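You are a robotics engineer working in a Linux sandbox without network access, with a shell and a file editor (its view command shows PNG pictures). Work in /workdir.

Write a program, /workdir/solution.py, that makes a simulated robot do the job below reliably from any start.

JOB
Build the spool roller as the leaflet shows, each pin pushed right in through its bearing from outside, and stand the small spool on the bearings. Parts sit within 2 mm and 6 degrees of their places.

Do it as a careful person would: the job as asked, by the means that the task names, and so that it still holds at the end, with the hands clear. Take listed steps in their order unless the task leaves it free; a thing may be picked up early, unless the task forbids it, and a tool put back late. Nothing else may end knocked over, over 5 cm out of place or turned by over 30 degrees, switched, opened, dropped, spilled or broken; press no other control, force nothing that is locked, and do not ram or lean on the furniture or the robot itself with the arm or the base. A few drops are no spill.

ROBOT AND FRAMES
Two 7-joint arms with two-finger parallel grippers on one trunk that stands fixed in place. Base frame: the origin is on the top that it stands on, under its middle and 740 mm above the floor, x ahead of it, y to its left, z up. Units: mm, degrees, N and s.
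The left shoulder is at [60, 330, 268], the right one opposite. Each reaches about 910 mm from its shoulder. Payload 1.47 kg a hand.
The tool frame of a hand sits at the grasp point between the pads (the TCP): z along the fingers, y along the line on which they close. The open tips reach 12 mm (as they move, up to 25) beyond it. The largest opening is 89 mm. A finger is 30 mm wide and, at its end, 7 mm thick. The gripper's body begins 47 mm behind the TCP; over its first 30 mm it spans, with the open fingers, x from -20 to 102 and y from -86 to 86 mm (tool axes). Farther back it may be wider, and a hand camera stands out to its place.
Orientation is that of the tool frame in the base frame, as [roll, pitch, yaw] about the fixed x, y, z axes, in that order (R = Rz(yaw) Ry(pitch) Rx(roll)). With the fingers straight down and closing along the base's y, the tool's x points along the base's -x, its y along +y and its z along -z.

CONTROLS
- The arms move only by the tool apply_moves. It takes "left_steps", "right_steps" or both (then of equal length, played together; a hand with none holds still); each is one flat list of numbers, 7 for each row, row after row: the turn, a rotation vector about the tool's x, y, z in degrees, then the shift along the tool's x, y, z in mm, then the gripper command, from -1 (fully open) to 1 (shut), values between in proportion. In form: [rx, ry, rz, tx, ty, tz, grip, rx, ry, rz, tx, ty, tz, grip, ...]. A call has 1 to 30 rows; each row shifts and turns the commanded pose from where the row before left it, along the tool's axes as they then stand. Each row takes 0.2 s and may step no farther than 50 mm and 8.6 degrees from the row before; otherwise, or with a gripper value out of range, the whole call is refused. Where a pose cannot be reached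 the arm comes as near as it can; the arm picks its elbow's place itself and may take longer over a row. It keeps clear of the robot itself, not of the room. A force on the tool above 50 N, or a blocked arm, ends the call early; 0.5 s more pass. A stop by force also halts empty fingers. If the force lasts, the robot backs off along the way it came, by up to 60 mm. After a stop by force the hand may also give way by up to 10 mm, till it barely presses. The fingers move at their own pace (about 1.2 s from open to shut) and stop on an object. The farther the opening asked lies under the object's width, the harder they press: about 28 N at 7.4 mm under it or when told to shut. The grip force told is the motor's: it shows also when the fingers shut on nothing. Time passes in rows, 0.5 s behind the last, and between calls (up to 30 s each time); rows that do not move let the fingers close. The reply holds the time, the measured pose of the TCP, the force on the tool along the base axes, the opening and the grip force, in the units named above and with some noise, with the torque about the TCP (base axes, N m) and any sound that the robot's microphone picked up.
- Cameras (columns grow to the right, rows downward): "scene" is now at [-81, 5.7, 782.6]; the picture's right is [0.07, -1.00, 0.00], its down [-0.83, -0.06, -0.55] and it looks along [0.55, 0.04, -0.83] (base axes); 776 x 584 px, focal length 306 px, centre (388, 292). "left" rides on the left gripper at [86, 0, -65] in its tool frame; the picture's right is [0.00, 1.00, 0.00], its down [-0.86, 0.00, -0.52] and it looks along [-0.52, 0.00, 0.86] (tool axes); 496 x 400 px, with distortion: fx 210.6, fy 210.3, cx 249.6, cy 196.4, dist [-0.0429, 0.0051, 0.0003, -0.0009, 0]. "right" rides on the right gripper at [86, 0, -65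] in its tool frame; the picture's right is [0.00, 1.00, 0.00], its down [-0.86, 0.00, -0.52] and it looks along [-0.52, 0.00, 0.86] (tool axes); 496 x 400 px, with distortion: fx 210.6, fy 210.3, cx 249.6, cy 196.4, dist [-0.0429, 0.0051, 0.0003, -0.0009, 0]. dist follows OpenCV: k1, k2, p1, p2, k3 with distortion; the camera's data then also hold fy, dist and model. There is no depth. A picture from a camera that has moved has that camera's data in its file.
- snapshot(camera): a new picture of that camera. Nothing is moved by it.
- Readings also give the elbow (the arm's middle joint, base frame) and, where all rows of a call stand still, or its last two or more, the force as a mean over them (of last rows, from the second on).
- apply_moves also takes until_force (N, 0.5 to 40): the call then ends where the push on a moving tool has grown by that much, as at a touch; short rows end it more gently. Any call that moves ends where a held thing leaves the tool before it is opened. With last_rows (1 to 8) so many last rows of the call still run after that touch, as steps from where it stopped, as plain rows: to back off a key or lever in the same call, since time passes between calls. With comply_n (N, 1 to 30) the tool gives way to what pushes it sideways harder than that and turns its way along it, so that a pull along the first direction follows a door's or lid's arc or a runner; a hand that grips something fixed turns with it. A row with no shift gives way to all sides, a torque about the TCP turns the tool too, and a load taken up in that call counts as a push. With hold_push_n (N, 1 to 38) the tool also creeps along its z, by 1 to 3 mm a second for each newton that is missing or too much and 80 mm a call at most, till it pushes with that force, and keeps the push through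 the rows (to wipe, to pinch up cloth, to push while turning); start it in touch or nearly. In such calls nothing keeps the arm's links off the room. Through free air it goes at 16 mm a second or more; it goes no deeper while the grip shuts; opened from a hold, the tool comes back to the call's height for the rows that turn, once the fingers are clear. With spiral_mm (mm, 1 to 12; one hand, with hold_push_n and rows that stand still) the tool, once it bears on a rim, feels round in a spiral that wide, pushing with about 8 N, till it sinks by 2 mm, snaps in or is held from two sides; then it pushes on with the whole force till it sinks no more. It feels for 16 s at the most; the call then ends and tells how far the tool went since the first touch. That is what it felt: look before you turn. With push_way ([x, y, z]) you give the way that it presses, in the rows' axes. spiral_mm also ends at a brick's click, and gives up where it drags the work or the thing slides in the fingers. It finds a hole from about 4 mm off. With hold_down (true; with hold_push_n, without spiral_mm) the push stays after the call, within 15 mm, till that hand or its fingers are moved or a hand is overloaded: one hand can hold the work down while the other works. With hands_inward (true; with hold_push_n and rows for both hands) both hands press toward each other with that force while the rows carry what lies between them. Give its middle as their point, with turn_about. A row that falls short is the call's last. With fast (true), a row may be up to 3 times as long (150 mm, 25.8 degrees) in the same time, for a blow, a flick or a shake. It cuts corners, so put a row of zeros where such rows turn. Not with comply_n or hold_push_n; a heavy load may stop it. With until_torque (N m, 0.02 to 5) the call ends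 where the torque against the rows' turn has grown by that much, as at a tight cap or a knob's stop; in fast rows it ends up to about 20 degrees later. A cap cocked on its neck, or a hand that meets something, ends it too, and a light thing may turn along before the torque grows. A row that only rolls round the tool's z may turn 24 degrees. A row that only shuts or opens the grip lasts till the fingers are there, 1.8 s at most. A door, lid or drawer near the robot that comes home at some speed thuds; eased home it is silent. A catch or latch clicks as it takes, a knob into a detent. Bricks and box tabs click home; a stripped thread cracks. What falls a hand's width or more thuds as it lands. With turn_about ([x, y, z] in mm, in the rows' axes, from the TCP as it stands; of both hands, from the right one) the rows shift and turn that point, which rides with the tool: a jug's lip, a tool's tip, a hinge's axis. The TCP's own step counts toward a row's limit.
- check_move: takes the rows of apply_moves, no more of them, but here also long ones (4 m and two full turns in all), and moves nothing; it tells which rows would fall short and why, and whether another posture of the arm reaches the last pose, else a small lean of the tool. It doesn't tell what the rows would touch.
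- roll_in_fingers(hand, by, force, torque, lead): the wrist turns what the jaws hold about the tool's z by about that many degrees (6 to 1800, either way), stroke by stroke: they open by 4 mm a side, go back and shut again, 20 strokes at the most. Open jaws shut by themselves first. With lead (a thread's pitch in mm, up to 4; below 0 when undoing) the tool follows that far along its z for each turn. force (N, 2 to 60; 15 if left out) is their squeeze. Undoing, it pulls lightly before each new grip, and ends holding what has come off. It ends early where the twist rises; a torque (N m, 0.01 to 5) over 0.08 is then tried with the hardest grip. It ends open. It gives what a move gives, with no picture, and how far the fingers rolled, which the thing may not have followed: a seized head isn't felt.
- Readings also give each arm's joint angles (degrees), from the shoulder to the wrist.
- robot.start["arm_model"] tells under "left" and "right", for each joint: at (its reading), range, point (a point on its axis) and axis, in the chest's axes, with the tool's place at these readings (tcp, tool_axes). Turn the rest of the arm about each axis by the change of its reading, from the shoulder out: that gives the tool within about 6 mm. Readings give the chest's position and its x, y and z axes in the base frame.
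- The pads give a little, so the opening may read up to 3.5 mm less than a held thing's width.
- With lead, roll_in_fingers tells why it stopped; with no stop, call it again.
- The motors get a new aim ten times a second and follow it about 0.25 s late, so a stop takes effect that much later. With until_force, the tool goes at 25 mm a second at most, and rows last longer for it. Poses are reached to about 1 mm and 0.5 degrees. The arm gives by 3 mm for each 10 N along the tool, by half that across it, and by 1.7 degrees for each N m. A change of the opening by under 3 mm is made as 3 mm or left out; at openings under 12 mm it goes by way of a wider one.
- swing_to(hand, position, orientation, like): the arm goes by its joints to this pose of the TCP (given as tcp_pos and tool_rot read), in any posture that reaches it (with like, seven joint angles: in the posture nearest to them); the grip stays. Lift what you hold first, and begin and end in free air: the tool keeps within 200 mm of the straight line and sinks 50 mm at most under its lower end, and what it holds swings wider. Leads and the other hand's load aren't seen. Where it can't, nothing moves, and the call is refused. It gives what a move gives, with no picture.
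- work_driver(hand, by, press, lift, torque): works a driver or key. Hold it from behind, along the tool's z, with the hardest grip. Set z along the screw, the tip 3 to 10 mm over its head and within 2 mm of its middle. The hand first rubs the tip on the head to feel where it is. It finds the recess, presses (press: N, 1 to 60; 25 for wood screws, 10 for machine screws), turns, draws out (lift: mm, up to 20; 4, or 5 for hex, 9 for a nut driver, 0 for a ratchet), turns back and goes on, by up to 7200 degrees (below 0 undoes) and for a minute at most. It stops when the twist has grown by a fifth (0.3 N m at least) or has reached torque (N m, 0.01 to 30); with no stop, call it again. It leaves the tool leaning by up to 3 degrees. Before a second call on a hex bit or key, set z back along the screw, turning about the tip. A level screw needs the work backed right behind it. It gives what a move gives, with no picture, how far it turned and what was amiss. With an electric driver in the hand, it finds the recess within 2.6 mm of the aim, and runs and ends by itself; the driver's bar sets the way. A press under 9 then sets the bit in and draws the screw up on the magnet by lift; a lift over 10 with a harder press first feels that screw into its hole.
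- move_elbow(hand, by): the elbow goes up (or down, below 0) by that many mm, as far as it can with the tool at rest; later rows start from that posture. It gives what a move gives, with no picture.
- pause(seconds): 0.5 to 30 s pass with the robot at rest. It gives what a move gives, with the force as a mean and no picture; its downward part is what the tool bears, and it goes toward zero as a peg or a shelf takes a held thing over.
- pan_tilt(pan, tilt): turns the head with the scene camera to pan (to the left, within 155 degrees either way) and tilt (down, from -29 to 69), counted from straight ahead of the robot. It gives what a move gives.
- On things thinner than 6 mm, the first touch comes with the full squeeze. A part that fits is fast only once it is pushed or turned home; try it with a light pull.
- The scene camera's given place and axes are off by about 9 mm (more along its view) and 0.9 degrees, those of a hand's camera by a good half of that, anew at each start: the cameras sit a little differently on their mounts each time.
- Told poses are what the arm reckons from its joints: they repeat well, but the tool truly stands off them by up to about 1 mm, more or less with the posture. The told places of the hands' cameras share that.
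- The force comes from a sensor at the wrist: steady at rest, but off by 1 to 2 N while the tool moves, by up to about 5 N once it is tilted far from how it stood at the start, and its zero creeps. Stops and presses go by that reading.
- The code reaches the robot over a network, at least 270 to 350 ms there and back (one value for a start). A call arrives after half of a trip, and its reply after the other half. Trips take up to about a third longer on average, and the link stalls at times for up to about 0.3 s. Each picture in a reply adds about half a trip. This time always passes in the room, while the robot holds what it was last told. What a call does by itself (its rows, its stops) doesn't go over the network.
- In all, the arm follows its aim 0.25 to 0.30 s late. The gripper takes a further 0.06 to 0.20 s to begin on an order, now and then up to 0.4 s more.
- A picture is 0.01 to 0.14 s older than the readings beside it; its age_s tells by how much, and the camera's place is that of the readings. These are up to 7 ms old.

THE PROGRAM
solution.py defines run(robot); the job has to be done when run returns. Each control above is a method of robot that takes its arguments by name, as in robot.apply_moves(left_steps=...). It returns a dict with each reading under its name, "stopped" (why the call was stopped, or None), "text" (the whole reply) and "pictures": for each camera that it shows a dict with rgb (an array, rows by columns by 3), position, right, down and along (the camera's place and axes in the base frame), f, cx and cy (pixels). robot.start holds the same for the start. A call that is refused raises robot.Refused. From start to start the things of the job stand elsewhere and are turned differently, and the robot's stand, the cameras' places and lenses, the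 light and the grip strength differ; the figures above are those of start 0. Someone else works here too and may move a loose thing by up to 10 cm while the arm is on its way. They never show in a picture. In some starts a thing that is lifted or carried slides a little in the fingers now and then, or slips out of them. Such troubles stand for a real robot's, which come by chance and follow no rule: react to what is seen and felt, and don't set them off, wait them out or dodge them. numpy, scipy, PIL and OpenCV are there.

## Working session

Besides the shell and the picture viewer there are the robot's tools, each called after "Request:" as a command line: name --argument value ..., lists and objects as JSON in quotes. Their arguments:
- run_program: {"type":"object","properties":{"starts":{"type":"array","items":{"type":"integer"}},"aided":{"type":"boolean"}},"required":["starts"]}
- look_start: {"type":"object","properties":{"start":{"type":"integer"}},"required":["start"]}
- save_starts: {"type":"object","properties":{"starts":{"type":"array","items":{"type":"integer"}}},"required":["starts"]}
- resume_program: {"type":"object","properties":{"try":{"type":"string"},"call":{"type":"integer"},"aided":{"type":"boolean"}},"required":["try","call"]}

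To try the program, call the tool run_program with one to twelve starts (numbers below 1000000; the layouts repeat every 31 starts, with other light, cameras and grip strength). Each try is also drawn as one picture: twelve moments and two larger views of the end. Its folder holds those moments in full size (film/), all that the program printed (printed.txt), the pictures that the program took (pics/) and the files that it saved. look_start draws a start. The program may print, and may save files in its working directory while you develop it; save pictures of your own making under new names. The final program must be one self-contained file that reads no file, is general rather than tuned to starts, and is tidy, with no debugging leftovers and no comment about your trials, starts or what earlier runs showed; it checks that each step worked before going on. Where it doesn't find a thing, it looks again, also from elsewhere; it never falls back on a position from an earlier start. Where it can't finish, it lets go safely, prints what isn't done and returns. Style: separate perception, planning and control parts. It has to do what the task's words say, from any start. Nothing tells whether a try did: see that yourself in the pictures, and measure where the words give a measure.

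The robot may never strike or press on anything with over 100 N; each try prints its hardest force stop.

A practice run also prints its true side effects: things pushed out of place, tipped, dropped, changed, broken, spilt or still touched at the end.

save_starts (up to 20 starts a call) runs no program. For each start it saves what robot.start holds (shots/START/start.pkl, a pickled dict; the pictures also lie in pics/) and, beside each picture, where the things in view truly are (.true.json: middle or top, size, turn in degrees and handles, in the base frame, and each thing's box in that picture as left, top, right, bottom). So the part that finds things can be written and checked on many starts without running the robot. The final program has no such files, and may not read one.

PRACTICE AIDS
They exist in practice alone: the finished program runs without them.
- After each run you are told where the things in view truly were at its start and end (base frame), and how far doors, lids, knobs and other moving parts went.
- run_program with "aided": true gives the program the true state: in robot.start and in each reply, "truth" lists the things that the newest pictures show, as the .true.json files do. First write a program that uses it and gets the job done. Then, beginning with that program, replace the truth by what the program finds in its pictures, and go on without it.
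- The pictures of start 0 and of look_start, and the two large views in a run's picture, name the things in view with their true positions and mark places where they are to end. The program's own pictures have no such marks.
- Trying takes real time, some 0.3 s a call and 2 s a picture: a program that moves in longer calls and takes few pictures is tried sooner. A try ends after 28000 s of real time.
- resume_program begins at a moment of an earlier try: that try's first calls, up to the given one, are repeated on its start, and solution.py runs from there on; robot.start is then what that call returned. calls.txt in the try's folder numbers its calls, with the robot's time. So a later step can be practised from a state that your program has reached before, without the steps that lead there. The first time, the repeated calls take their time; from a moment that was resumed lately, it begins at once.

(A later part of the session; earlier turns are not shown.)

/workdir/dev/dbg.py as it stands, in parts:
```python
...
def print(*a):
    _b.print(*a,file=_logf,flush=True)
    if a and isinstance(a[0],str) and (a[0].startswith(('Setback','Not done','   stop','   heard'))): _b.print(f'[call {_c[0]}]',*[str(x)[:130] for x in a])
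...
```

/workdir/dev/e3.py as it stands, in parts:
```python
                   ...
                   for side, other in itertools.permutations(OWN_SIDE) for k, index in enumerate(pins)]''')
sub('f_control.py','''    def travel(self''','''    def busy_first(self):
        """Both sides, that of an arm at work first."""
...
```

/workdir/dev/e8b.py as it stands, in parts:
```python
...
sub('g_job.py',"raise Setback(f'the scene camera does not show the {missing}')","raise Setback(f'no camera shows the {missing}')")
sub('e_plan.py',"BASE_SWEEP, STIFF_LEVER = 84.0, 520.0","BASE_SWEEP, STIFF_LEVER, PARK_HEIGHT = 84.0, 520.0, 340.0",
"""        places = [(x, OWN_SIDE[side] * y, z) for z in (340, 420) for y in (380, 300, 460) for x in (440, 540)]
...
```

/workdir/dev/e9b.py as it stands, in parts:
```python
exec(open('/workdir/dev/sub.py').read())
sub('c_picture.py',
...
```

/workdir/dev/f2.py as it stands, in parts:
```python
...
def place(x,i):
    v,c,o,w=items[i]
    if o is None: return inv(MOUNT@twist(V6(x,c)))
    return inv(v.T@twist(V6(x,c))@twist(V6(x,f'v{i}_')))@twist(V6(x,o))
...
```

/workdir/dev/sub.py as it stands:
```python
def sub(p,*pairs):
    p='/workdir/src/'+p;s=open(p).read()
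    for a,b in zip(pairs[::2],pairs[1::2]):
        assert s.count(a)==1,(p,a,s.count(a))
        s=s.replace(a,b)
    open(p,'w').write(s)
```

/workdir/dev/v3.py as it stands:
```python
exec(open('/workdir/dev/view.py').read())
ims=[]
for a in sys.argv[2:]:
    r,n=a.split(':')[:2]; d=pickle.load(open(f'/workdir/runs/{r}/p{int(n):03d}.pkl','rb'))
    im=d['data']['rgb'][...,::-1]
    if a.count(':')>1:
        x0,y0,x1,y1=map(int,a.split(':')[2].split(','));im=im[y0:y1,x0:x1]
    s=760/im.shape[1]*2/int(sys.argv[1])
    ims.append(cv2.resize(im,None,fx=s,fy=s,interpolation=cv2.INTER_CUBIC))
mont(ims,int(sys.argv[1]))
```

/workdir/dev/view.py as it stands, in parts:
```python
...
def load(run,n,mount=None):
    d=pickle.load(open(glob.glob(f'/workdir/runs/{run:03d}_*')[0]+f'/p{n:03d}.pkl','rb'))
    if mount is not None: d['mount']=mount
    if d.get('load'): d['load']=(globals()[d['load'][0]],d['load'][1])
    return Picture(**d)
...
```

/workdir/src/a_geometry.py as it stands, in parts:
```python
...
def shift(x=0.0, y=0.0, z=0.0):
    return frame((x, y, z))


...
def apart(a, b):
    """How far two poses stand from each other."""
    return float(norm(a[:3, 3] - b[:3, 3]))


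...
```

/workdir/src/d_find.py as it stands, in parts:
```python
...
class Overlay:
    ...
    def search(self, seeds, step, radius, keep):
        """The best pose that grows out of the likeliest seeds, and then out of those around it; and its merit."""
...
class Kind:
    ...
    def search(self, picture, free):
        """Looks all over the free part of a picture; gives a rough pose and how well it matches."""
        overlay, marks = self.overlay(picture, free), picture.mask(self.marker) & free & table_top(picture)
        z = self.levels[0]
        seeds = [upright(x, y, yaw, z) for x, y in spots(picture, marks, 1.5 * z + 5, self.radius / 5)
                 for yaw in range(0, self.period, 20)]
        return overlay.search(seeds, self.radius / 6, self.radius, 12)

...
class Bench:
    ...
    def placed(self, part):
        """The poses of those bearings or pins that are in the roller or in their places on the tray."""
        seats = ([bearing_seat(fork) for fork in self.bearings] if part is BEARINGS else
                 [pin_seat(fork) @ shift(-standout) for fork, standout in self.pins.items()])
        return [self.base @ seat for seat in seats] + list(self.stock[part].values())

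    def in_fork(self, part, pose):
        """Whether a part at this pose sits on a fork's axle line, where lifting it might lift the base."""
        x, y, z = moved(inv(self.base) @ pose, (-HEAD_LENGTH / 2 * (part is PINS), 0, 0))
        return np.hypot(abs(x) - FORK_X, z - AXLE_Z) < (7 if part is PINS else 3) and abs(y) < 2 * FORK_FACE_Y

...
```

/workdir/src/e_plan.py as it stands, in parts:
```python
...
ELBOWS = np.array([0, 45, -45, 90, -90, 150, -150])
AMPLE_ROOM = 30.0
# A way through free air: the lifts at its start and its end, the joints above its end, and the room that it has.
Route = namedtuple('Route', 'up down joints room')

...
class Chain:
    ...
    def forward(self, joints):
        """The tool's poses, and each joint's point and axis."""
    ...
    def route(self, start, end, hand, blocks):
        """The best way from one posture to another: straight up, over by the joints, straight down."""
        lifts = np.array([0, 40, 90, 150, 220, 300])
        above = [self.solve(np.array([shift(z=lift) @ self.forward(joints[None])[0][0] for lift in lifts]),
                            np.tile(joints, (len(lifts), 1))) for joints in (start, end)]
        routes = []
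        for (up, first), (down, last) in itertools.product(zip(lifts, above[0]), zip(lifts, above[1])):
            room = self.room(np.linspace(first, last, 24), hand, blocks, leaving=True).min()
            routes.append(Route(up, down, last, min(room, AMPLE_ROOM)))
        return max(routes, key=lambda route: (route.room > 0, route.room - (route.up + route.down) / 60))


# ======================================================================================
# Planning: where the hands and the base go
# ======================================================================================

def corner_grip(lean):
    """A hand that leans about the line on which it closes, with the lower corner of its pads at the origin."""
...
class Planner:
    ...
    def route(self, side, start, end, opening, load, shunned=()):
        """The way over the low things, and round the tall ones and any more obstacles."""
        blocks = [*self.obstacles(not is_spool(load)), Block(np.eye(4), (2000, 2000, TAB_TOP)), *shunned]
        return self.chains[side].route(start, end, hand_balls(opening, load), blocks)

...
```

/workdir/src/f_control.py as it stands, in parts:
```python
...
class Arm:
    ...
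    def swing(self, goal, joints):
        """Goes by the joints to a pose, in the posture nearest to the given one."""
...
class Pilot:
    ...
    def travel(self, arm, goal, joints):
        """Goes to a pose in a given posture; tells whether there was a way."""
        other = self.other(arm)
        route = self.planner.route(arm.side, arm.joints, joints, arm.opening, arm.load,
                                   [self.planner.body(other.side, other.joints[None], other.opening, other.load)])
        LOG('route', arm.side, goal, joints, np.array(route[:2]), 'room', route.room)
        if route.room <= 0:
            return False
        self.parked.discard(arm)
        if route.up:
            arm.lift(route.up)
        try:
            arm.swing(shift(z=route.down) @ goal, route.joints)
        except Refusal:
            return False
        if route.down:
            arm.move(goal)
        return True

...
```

```bash
cd /workdir && sed -n 205,320p src/d_find.py; python - <<'EOF'
import os,json,numpy as np
d='/workdir/runs/061_start207/pics/'
fs=sorted([f for f in os.listdir(d) if f.endswith('json') and 'true' not in f],key=lambda f:int(f.split('_')[0]))
out=[]
for f in fs:
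    j=json.load(open(d+f)); p=np.array(j['position']); a=np.array(j['along'])
    out.append((int(f.split('_')[0]),f.split('_')[1][0],int(p[2])))
print(' '.join(f'{n}{s}:{z}' for n,s,z in out))
EOF
```

```text
# ======================================================================================
# Perception: the bearings and the pins
# ======================================================================================

def bearing_likeness(picture, centres, axes):
    """How much a black seal between two steel rings shows on the near face of each supposed bearing."""
    sight = unit(picture.pose[:3, 3] - centres)
    facing, across = (sight * axes).sum(1, keepdims=True), unit(np.cross(axes, sight))
    faces = centres + axes * np.sign(facing) * BEARING_WIDTH / 2
    spokes = np.array(circle(0, 0, 1, 12)) @ np.stack([across, np.cross(axes, across)], 1)
    inner, seal, outer = (picture.sample(picture.brightness, picture.project(faces[:, None] + radius * spokes))
                          for radius in (5.0, 7.8, 10.6))
    contrast = np.clip(inner - seal, -0.3, 0.6) + np.clip(outer - seal, -0.3, 0.6)
    return contrast.mean(1) / 1.2 * np.minimum(2.5 * abs(facing[:, 0]), 1)


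def pin_likeness(picture, centres, axes):
    """How well orange fills the outline of each supposed pin, and ends there."""
    sight = unit(picture.pose[:3, 3] - centres)
    facing, across = abs((sight * axes).sum(1))[:, None, None], unit(np.cross(axes, sight))[:, None]
    onward = np.cross(sight[:, None], across)
    stations = np.array([(along, side * radius) for side in (-1, 1) for along, radius in
                         ((-12, 7.7), (-7, 7.7), (-2, 7.7), (8, 3.8), (14, 3.8), (20, 3.8))])[:, :, None]
    ends = np.array(2 * [(-HEAD_LENGTH, -7.7), (SHAFT_LENGTH, 1)])[:, :, None]

    def orange(gap):
        flanks = stations[:, 0] * axes[:, None] + (stations[:, 1] + gap * np.sign(stations[:, 1])) * across
        tips = ends[:, 0] * axes[:, None] + (ends[:, 1] * facing + gap * np.sign(ends[:, 1])) * onward
        points = centres[:, None] + np.concatenate([flanks, tips], 1)
        return picture.sample(picture.orangeness, picture.project(points)).mean(1)

    return orange(-1.7) - orange(1.7)


def seal_marks(picture):
    """Narrow dark lines."""
    return cv2.morphologyEx(picture.brightness, cv2.MORPH_BLACKHAT, np.ones((7, 7))) * ~picture.mask('teal orange')


class SmallPart:
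    """How a pin or a bearing is told in any attitude.

    Its state is x, y, z and the azimuth and elevation of its axis; axis turns the x axis onto that one."""

    def __init__(self, name, shape, axis, marks, likeness, least_fit):
        self.name, self.shape, self.axis = name, shape, axis
        self.marks, self.likeness, self.least_fit = marks, likeness, least_fit

    def pose(self, state):
        x, y, z, azimuth, elevation = state
        return upright(x, y, azimuth, z) @ turn('y', -elevation) @ self.axis

    def rate(self, pictures, states, shunned):
        azimuth, elevation = np.radians(states[:, 3:].T)
        axes = np.c_[np.cos(elevation) * np.cos(azimuth), np.cos(elevation) * np.sin(azimuth), np.sin(elevation)]
        scores = np.mean([self.likeness(picture, states[:, :3], axes) for picture in pictures], 0)
        for pose in shunned:
            scores[norm(states[:, :3] - pose[:3, 3], axis=1) < 10] = 0
        return scores

    def search(self, pictures, middle, spread, count, shunned=()):
        """The likeliest state around a given one, away from some poses; and how like the part it looks."""
        random, spread = np.random.default_rng(0), np.array(spread, float)
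        states = middle + spread * random.uniform(-1, 1, (count, 5))
        for scale in 1, 0.7, 0.5, 0.3, 0.2, 0.1:
            scores = self.rate(pictures, states, shunned)
            best = states[np.argsort(-scores)[:round(2 + 50 * scale)]]
            steps = scale * np.minimum(spread, (2.5, 2.5, 3, 20, 20)) * random.normal(size=(15, len(best), 5))
            states = np.vstack([best, *np.clip(best + steps, middle - 1.3 * spread, middle + 1.3 * spread)])
        x, y, z, azimuth, elevation = best[0]
        if abs(elevation) > 90:
            azimuth, elevation = azimuth + 180, wrap(180 - elevation)
        return np.array([x, y, z, azimuth, elevation]), float(scores.max())

    def refine(self, pictures, state, spread, screens=()):
        """The state nearby that lays the part's edges on those of the pictures, and the share that fits."""
        sightings = [Sighting(picture, self.shape, lambda v, view=inv(picture.pose): view @ self.pose(state + v),
                              picture.screens() + list(screens), 0.7) for picture in pictures]
        return state + fit_edges(sightings, spread, (3, 2, 1.5)), np.mean([s.support for s in sightings])

    def suspects(self, picture, free, shunned):
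        """Where a wide picture may show such a part, as (likeness, place) pairs."""
        for pose in shunned:
            free = free & ~cv2.dilate(picture.silhouette(self.shape, pose).view(np.uint8), np.ones((7, 7))).view(bool)
        marks = cv2.GaussianBlur(self.marks(picture) * free, (0, 0), 4)
        peaks = np.argwhere((marks == cv2.dilate(marks, np.ones((15, 15)))) & (marks > 0.12))[:, ::-1]
        places = picture.on_level(peaks, 13) if len(peaks) else np.zeros((0, 3))
        return [(self.search([picture], np.r_[place, 0, 0], (10, 10, 8, 180, 90), 3000, shunned)[1], place)
                for place in places if norm(place - picture.pose[:3, 3]) < 330]

    def measure(self, pictures, place, bench):
        """The state of the stray part near a place, from pictures taken round it; or None."""
        fits = []
        for elevation in -70, -35, 0, 35, 70:
            rough, likeness = self.search(pictures, np.r_[place[:2], 21, 0, elevation], (14, 14, 15, 180, 20), 8000,
                                          bench.placed(self))
            fits.append((*self.refine(pictures, rough, (1.5, 1.5, 1.5, 4, 4), [(BASE, bench.base)]), likeness))
        state, support, likeness = max(fits, key=lambda fit: fit[1] + fit[2])
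        LOG('stray', likeness, support, state)
        if likeness + support < self.least_fit or bench.in_fork(self, self.pose(state)):
            return None
        state[4] = next((level for level, within in ((0, 4), (90, 10), (-90, 10)) if abs(state[4] - level) < within),
                        state[4])
        floor, *_, top = bench.floor_at(state[:3])
        if abs(state[4]) == 90:
            state[3] = heading(floor)
        gap = self.shape.lowest(self.pose(state)) - top
        state[2] -= gap if gap < 1.5 else 0
        return state


BEARINGS = SmallPart('bearing', BEARING, turn('z', -90), seal_marks, bearing_likeness, 0.95)
PINS = SmallPart('pin', PIN, np.eye(4), lambda picture: picture.orangeness, pin_likeness, 1.25)


0l:323 0s:782 0r:411 7s:787 11l:237 15l:237 20r:236 24r:236 28r:179 34r:162 52r:179 56r:265 65r:134 75r:167 78r:145 89r:180 93r:264 100r:134 112r:180 116r:179 119r:180 123r:180 126r:265 131r:214 135r:150 141r:150 147r:149 152r:214 156r:150 162r:150 167r:150 172r:214 176r:150 182r:150 187r:149 192r:215 196r:149 202r:149 207r:149 211r:215 216r:150 221r:150 227r:150 231r:214 236r:150 241r:150 246r:149 251r:214 255r:150 261r:150 266r:149 270r:214 276r:149 281r:150 286r:149 291r:214 295r:149 300r:149 306r:149 312r:180 316r:179 319r:180 322r:180 325r:264 329r:214 333r:150 338r:149 343r:149 348r:215 352r:150 357r:149 363r:150 367r:214 371r:150 376r:150 381r:150 386r:215 391r:150 396r:150 402r:150 406r:214 410r:149 415r:149 420r:149 425r:214 430r:150 435r:149 440r:149 446r:215 450r:150 455r:150 460r:150 464r:215 469r:150 474r:150 479r:150 484r:150 490r:149 495r:150 499r:215 503r:150 508r:150 514r:149 519r:150 524r:149 529r:150 534r:215 539r:150 545r:149 550r:150 554r:215 558r:149 563r:149 569r:150 574r:150 579r:150 584r:149 588r:215 591r:214 596r:150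 600r:215 604r:149 609r:150 612r:149 618l:149 623l:149 629l:149 634l:214 638l:148 643l:149 648l:149 653l:213 658l:149 663l:149 667l:214 671l:149 676l:149 681l:149 686l:214 692l:149 696l:213 700l:213 704l:149 709l:149 726r:149 731r:150 737l:213 741l:149 745l:214 749l:149 754l:149 759l:149 763l:214 768l:149 772l:148 777l:149 782l:214 788r:149 793r:150 798r:150 805r:179 808r:179 811r:180 814r:180 817r:265 820r:214 824r:150 829r:150 834r:150 839r:214 843r:150 848r:149 853r:150 857r:214 861r:150 866r:150 871r:149 876r:215 882r:150 887r:150 892r:150 896r:214 900r:150 905r:150 910r:150 915r:215 920r:150 926r:149 931r:150 935r:215 939r:150 944r:150 949r:150 953r:215 957r:150 962r:150 967r:150 974r:180 977r:179 980r:179 983r:180 986r:265 989r:215 993r:150 998r:149 1003r:150 1007r:214 1011r:150 1016r:150 1022r:150 1026r:215 1030r:150 1035r:150 1040r:150 1044r:215 1048r:150 1053r:150 1058r:149 1063r:215 1069r:150 1074r:149 1079r:149 1085r:179 1088r:179 1091r:180 1094r:180 1097r:264 1100r:215 1104r:150 1109r:149 1114r:150 1119r:215 1123r:149 1128r:150 1133r:150 1137r:215 1141r:150 1146r:150 1151r:150 1155r:215 1159r:150 1164r:150 1169r:149 1173r:214 1177r:149 1183r:149 1188r:149 1192r:215 1196r:149 1201r:149 1206r:149 1212r:179 1215r:179 1218r:179 1221r:179 1224r:264 1227r:214 1231r:149 1237r:150 1242r:149 1246r:214 1250r:149 1255r:149 1260r:149 1264r:215 1268r:149 1273r:149 1278r:150 1283r:214 1288r:150 1293r:150 1299r:149 1303r:214 1307r:149 1312r:149 1317r:150 1322r:215 1327r:150 1332r:149 1337r:150 1341r:214 1345r:150 1350r:150 1355r:149 1359r:215 1364r:150 1369r:150 1374r:150
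```

```bash
cd /workdir && python - <<'EOF'
import os,cv2,numpy as np,json
d='runs/061_start207/pics/'
ims=[]
for n in (295,300,306,957,962,967):
    f=f'{n}_right.png'; im=cv2.imread(d+f)[40:280,100:400]; im=cv2.resize(im,(496,400),interpolation=cv2.INTER_CUBIC); cv2.putText(im,f,(5,20),0,0.6,(0,0,255),2); ims.append(im)
cv2.imwrite('pics/m.png',np.vstack([np.hstack(ims[i:i+3]) for i in range(0,len(ims),3)]))
def target(ns):
    P=np.array([json.load(open(d+f'{n}_right.json'))['position'] for n in ns]); print(P.mean(0))
for ns in ((295,300,306),(957,962,967),(1069,1074,1079),(1196,1201,1206),(1364,1369,1374)): target(ns)
EOF
```

```text
[ 404.13333333 -385.56666667  149.56666667]
[ 404.1        -385.96666667  150.23333333]
[ 390.76666667 -360.73333333  149.9       ]
[ 379.36666667 -387.96666667  149.86666667]
[ 404.56666667 -384.76666667  150.2       ]
```

View /workdir/pics/m.png

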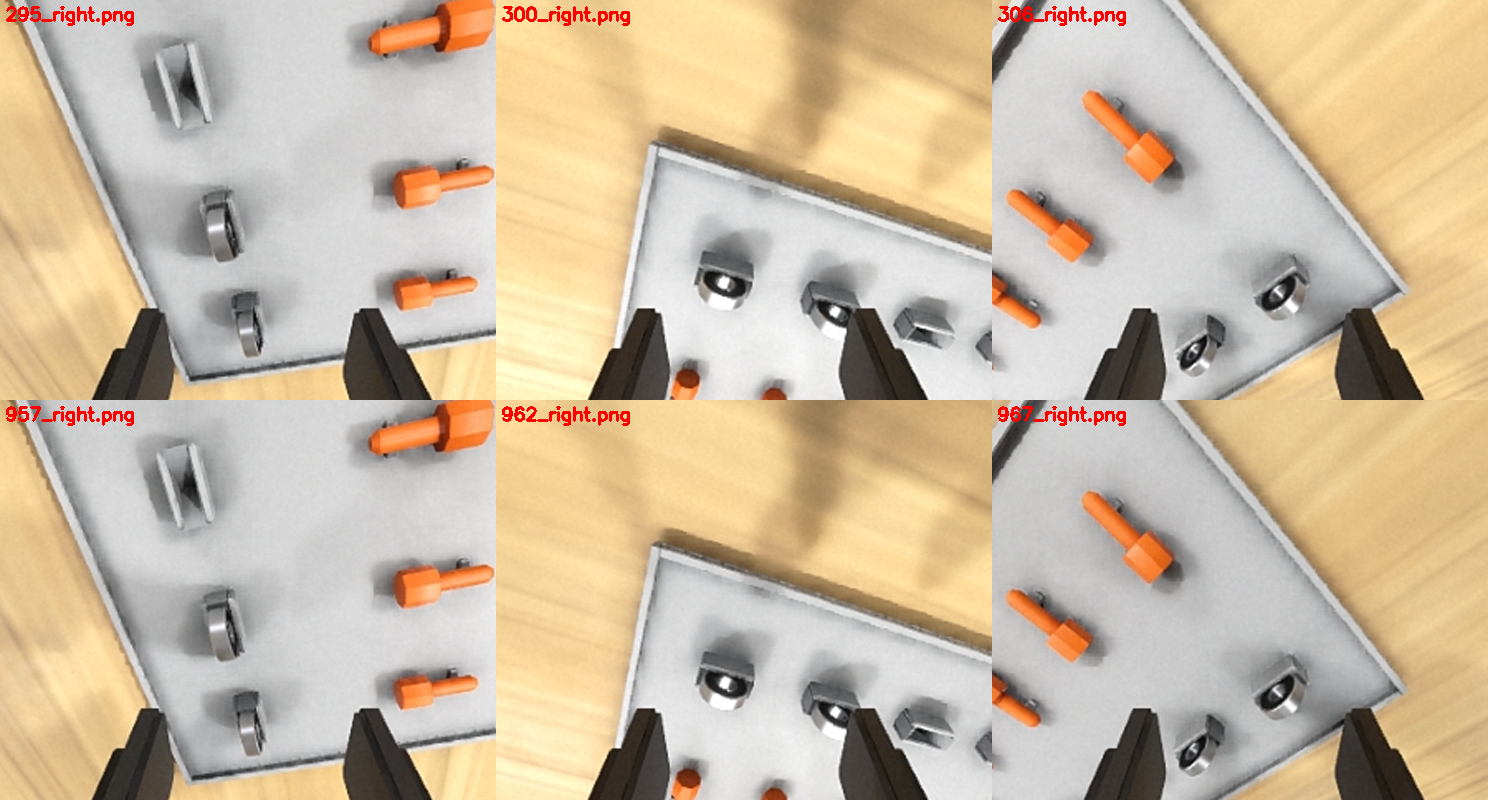

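```bash
cd /workdir && cat > /tmp/e.py <<'EOF'
exec(open('/workdir/dev/sub.py').read())
sub('d_find.py','''        fits = []
        for elevation in -70, -35, 0, 35, 70:
            rough, likeness = self.search(pictures, np.r_[place[:2], 21, 0, elevation], (14, 14, 15, 180, 20), 8000,
                                          bench.placed(self))
''','''        fits, placed = [], bench.placed(self)
        for elevation in -70, -35, 0, 35, 70:
            middle = np.r_[place[:2], 21, 0, elevation]
            rough, likeness = self.search(pictures, middle, (14, 14, 15, 180, 20), 8000, placed)
''','''        if likeness + support < self.least_fit or bench.in_fork(self, self.pose(state)):
            return None
''','''        counted = any(apart(self.pose(state), pose) < 8 for pose in placed)
        if likeness + support < self.least_fit or counted or bench.in_fork(self, self.pose(state)):
            return None
''')
sub('e_plan.py','''        return max(routes, key=lambda route: (route.room > 0, route.room - (route.up + route.down) / 60))
''','''        return max(routes, key=lambda route: (route.room > 0, route.room - (route.up + route.down) / 60))

    def hops(self, start, end):
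        """The tool's poses and the postures at short stages of the way by the joints, without its ends."""
        places = self.forward(np.linspace(start, end, 24))[0][:, :3, 3]
        postures = np.linspace(start, end, 2 + int(norm(np.diff(places, axis=0), axis=1).sum() / HOP))
        return list(zip(self.forward(postures)[0], postures))[1:-1]
''','''AMPLE_ROOM = 30.0
''','''AMPLE_ROOM = 30.0
HOP = 25.0    # a load is carried in stages this short, at a pace that would not send it rolling if it fell
''')
sub('f_control.py','''        try:
            arm.swing(shift(z=route.down) @ goal, route.joints)
''','''        hops = [] if arm.load is None else self.planner.chains[arm.side].hops(arm.joints, route.joints)
        try:
            for pose, posture in [*hops, (shift(z=route.down) @ goal, route.joints)]:
                arm.swing(pose, posture)
''')
EOF
python /tmp/e.py && sh dev/mk.sh && python dev/final.py && sh dev/mk.sh && cat dev/mk.sh
```

```text
2364 lines; []
cd /workdir; cat src/[a-z]_*.py dev/dbg.py $1 > solution.py; python -c "import ast;ast.parse(open(\"solution.py\").read())"
```

Request:
run_program --starts '[207,84]' --aided true

```text
start 207: the program ran to its end; ended at 1019 s after 595 calls; force stops 1, the hardest at 50 N; side effects: none; picture: runs/062_start207/film.png
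truly, at the start (base frame, mm): roller base middle [513.0, -58.0, 22.0], turned 69.0 degrees; skate bearing middle [399.0, -402.0, 21.0], turned 92.0 degrees; axle pin middle [494.0, -399.0, 11.0], turned 92.0 degrees; skate bearing middle [397.0, -346.0, 21.0], turned 92.0 degrees; axle pin middle [492.0, -343.0, 11.0], turned 92.0 degrees; skate bearing middle [395.0, -290.0, 21.0], turned 92.0 degrees; axle pin middle [480.0, -287.0, 11.0], turned 92.0 degrees; skate bearing middle [393.0, -234.0, 21.0], turned 92.0 degrees; axle pin middle [478.0, -231.0, 11.0], turned 92.0 degrees; small spool middle [462.0, 244.0, 76.0], turned 111.0 degrees; leaflet middle [194.0, -47.0, 133.0], turned 96.0 degrees; small spool tray middle [462.0, 244.0, 8.0], turned 111.0 degrees; roller parts tray middle [446.0, -317.0, 9.0], turned 92.0 degrees
truly, at the end (base frame, mm): roller base middle [545.0, -77.0, 22.0], turned -176.0 degrees; skate bearing middle [507.0, -100.0, 25.0], turned 4.0 degrees; axle pin middle [583.0, -47.0, 26.0], turned 4.0 degrees; skate bearing middle [504.0, -59.0, 25.0], turned 4.0 degrees; axle pin middle [503.0, -51.0, 26.0], turned 4.0 degrees; skate bearing middle [586.0, -95.0, 25.0], turned -176.0 degrees; axle pin middle [507.0, -108.0, 26.0], turned 4.0 degrees; skate bearing middle [584.0, -54.0, 25.0], turned -176.0 degrees; axle pin middle [587.0, -103.0, 26.0], turned 3.0 degrees; small spool middle [545.0, -77.0, 96.0], turned -176.0 degrees; roller parts tray middle [445.0, -317.0, 9.0], turned 92.0 degrees; small spool tray middle [462.0, 244.0, 8.0], turned 111.0 degrees
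[call 259]    stop 259 stopped in row 3 (right hand): the force on the tool passed its limit at 50 N (the readings are from after the stop); the commande
[call 275] Setback: the pin is not where it was.

start 84: the program ran to its end; ended at 1178 s after 664 calls; force stops 0; side effects: none; picture: runs/062_start84/film.png
truly, at the start (base frame, mm): roller base middle [445.0, -80.0, 22.0], turned 97.0 degrees; skate bearing middle [399.0, -407.0, 21.0], turned 90.0 degrees; axle pin middle [494.0, -407.0, 11.0], turned 90.0 degrees; skate bearing middle [399.0, -351.0, 21.0], turned 90.0 degrees; axle pin middle [494.0, -351.0, 11.0], turned 90.0 degrees; skate bearing middle [399.0, -295.0, 21.0], turned 90.0 degrees; axle pin middle [484.0, -295.0, 11.0], turned 90.0 degrees; skate bearing middle [400.0, -239.0, 21.0], turned 90.0 degrees; axle pin middle [485.0, -239.0, 11.0], turned 90.0 degrees; small spool middle [481.0, 257.0, 76.0], turned 68.0 degrees; leaflet middle [179.0, -23.0, 133.0], turned 92.0 degrees; roller parts tray middle [449.0, -323.0, 9.0], turned 90.0 degrees; small spool tray middle [481.0, 257.0, 8.0], turned 68.0 degrees
truly, at the end (base frame, mm): roller base middle [414.0, -96.0, 22.0], turned -1.0 degrees; axle pin middle [455.0, -69.0, 26.0], turned 0.0 degrees; skate bearing middle [374.0, -76.0, 25.0], turned 0.0 degrees; axle pin middle [374.0, -68.0, 26.0], turned -1.0 degrees; skate bearing middle [454.0, -117.0, 25.0], turned 180.0 degrees; axle pin middle [374.0, -125.0, 26.0], turned -1.0 degrees; skate bearing middle [454.0, -76.0, 25.0], turned 179.0 degrees; axle pin middle [454.0, -125.0, 26.0], turned -1.0 degrees; small spool middle [414.0, -97.0, 96.0], turned 0.0 degrees; small spool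 tray middle [479.0, 258.0, 8.0], turned 68.0 degrees; roller parts tray middle [448.0, -322.0, 9.0], turned 90.0 degrees
[call 29] Setback: the base is not where it was.
[call 188]    stop 188 stopped in row 5 (right hand): the held thing left the tool; the commanded pose is now the measured one
[call 188] Setback: the right hand did not get there: stopped in row 5 (right hand): the held thing left the tool; the commanded pose is now 
[call 249]    stop 249 stopped (right hand): the held thing left the tool; the commanded pose is now the measured one
[call 249]    heard 249 heard: thud
[call 249] Setback: the right arm did not swing through: stopped (right hand): the held thing left the tool; the commanded pose is now the me
```

```bash
cd /workdir && sed -n 50,72p runs/062_start207/calls.txt | awk '{printf "%s:%s:%s ", $1,$2,substr($4,1,5)}'; echo; n=$(grep -n "pin is not where" runs/062_start207/log.txt | cut -d: -f1); sed -n "$((n-16)),$((n+3))p" runs/062_start207/log.txt | cut -c1-200; sed -n '/^def racked_pin/,/^def measure_held/p' src/d_find.py; grep -h "racked pin" runs/062_start*/log.txt | awk '{print $4}' | sort -n | head -60 | tr '\n' ' '; n=$(grep -n "stop 249" runs/062_start84/log.txt | cut -d: -f1); sed -n "$((n-4)),$((n+60))p" runs/062_start84/log.txt | grep -E "stray|measured|route|holds" | cut -c1-170 | head -20
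```

```text
50:101.4:apply 51:103.1:apply 52:105.0:apply 53:107.0:apply 54:108.3:swing 55:109.7:swing 56:111.0:swing 57:112.4:swing 58:113.7:swing 59:115.1:swing 60:116.4:swing 61:117.7:swing 62:119.0:apply 63:120.4:pause 64:120.7:snaps 65:123.2:apply 66:124.5:pause 67:124.9:snaps 68:127.0:apply 69:128.3:apply 70:130.7:apply 71:131.8:apply 72:133.1:apply 
   [p34] standout (-1, -1) 1.68 0.16
== fetch_pin [['left', 'right']] t 435.2 call 265
   [p34] go 30.00 0
   [p34] route right [ 456.41 -315.62  200.    179.97    3.23    0.  ] [  2.09 -11.99  -0.02 134.5   -0.    57.49   0.01] [0 0] room 30.00
   [p35] TRAY_KIND 1.00 0.97 [ 446.18 -316.09    0.11   -0.24   -0.09   92.04]
   [p35] pocket 0.62
   [p35] pocket 0.59
   [p35] pocket 0.57
   [p35] pocket 0.56
   [p35] racked pin 0.87 0.86 [ 0.09 -0.02  0.    0.    0.   -0.36]
   [p35] racked pin 0.87 0.86 [ 0.16  0.11  0.    0.    0.   -0.52]
   [p35] racked pin 0.89 0.93 [-0.21 -0.31  0.    0.    0.   -0.42]
   [p35] racked pin 0.00 0.16 [-0.61 -0.55  0.    0.    0.   -4.72]
   [p35] go 23.39 0
   [p35] route right [ 469.96 -343.44   95.9     2.55 -179.98   -0.  ] [ 83.7   17.97 -85.52 138.64  26.75  43.11 156.58] [40 40] room 30.00
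   [p36] racked pin 0.00 0.14 [ 1.39 -2.23  0.    0.    0.   -2.3 ]
Setback: the pin is not where it was.
== recover [] t 453.8 call 275
== inspect [] t 458.9 call 277
   [p36] go 30.00 0
def racked_pin(picture, rough):
    """The pose of the pin that lies on its rest; or None."""
    state, likeness = PINS.search([picture], np.r_[rough[:3, 3], heading(rough), 0], (5, 5, 0, 6, 0), 500)
    state, support = PINS.refine([picture], state, (2, 2, 0, 3, 0))
    LOG('racked pin', likeness, support, inv(rough) @ PINS.pose(state))
    return PINS.pose(state) if likeness > 0.5 and support > 0.5 else None


def measure_held_pin(picture, held):
0.00 0.00 0.00 0.00 0.00 0.00 0.00 0.00 0.00 0.00 0.00 0.00 0.00 0.00 0.00 0.00 0.00 0.00 0.00 0.80 0.81 0.81 0.82 0.83 0.83 0.84 0.84 0.84 0.84 0.84 0.84 0.84 0.84 0.84 0.85 0.85 0.85 0.85 0.85 0.85 0.85 0.86 0.86 0.86 0.86 0.86 0.86 0.86 0.86 0.86 0.87 0.87 0.87 0.87 0.87 0.87 0.87 0.87 0.87 0.87    [p39] route right [ 585.23  -35.32   85.82  -90.25 -155.68    0.14] [ 29.27  34.25   0.02  93.42  -0.02  52.43 -90.51] [ 40 150] room 30.00
   stop 249 stopped (right hand): the held thing left the tool; the commanded pose is now the measured one
Setback: the right arm did not swing through: stopped (right hand): the held thing left the tool; the commanded pose is now the measured one.
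   [p39] route right [386.66 -82.51 115.   180.    -0.89  -0.  ] [ 37.31  -1.35  -0.2  138.92  -0.01  42.44  37.68] [ 0 40] room 30.00
   [p40] route right [445.86 -83.65 115.     0.94 180.     0.  ] [  32.47    6.85    0.07  128.84   -0.02   44.31 -146.86] [0 0] room 30.00
   [p41] route right [ 416.83 -113.44  115.    127.93  126.62    0.  ] [ 31.27  -0.02  -0.04 137.35  -0.    42.67 -58.19] [0 0] room 30.00
   [p42] route right [ 416.71  -54.01  115.    126.66 -127.89   -0.  ] [ 37.65   5.7    0.05 130.32  -0.01  43.98 128.25] [0 0] room 30.00
```

```bash
cd /workdir && python dev/v3.py 3 062_start207:35 062_start207:36 062_start207:41
```

```text
(no output)
```

View /workdir/pics/m.png

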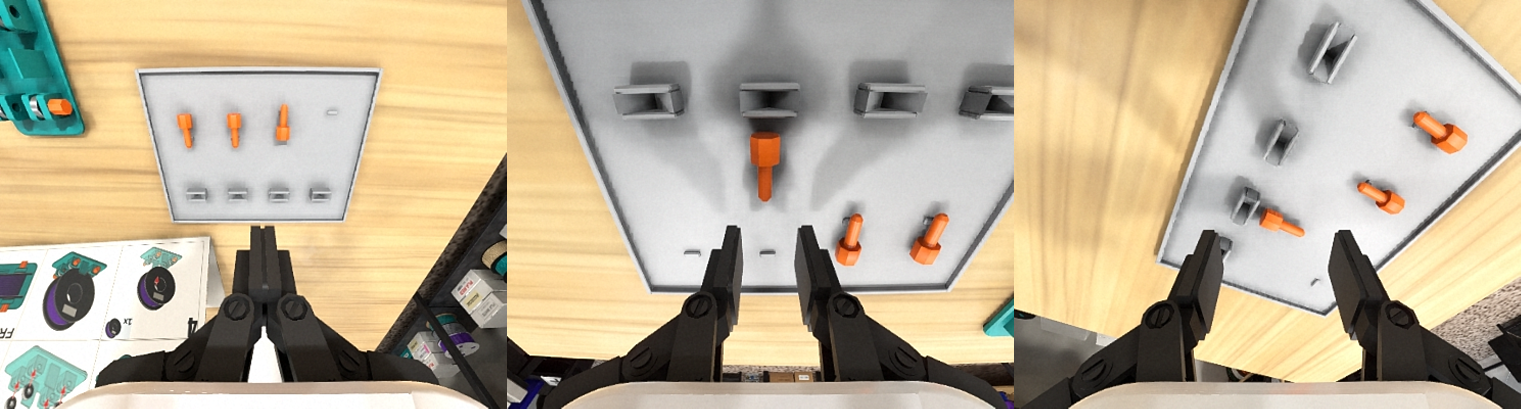

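```bash
cd /workdir && python dev/final.py && cp -r src bak/src_063 && cp solution.py bak/solution_063.py
```

```text
2364 lines; []
```

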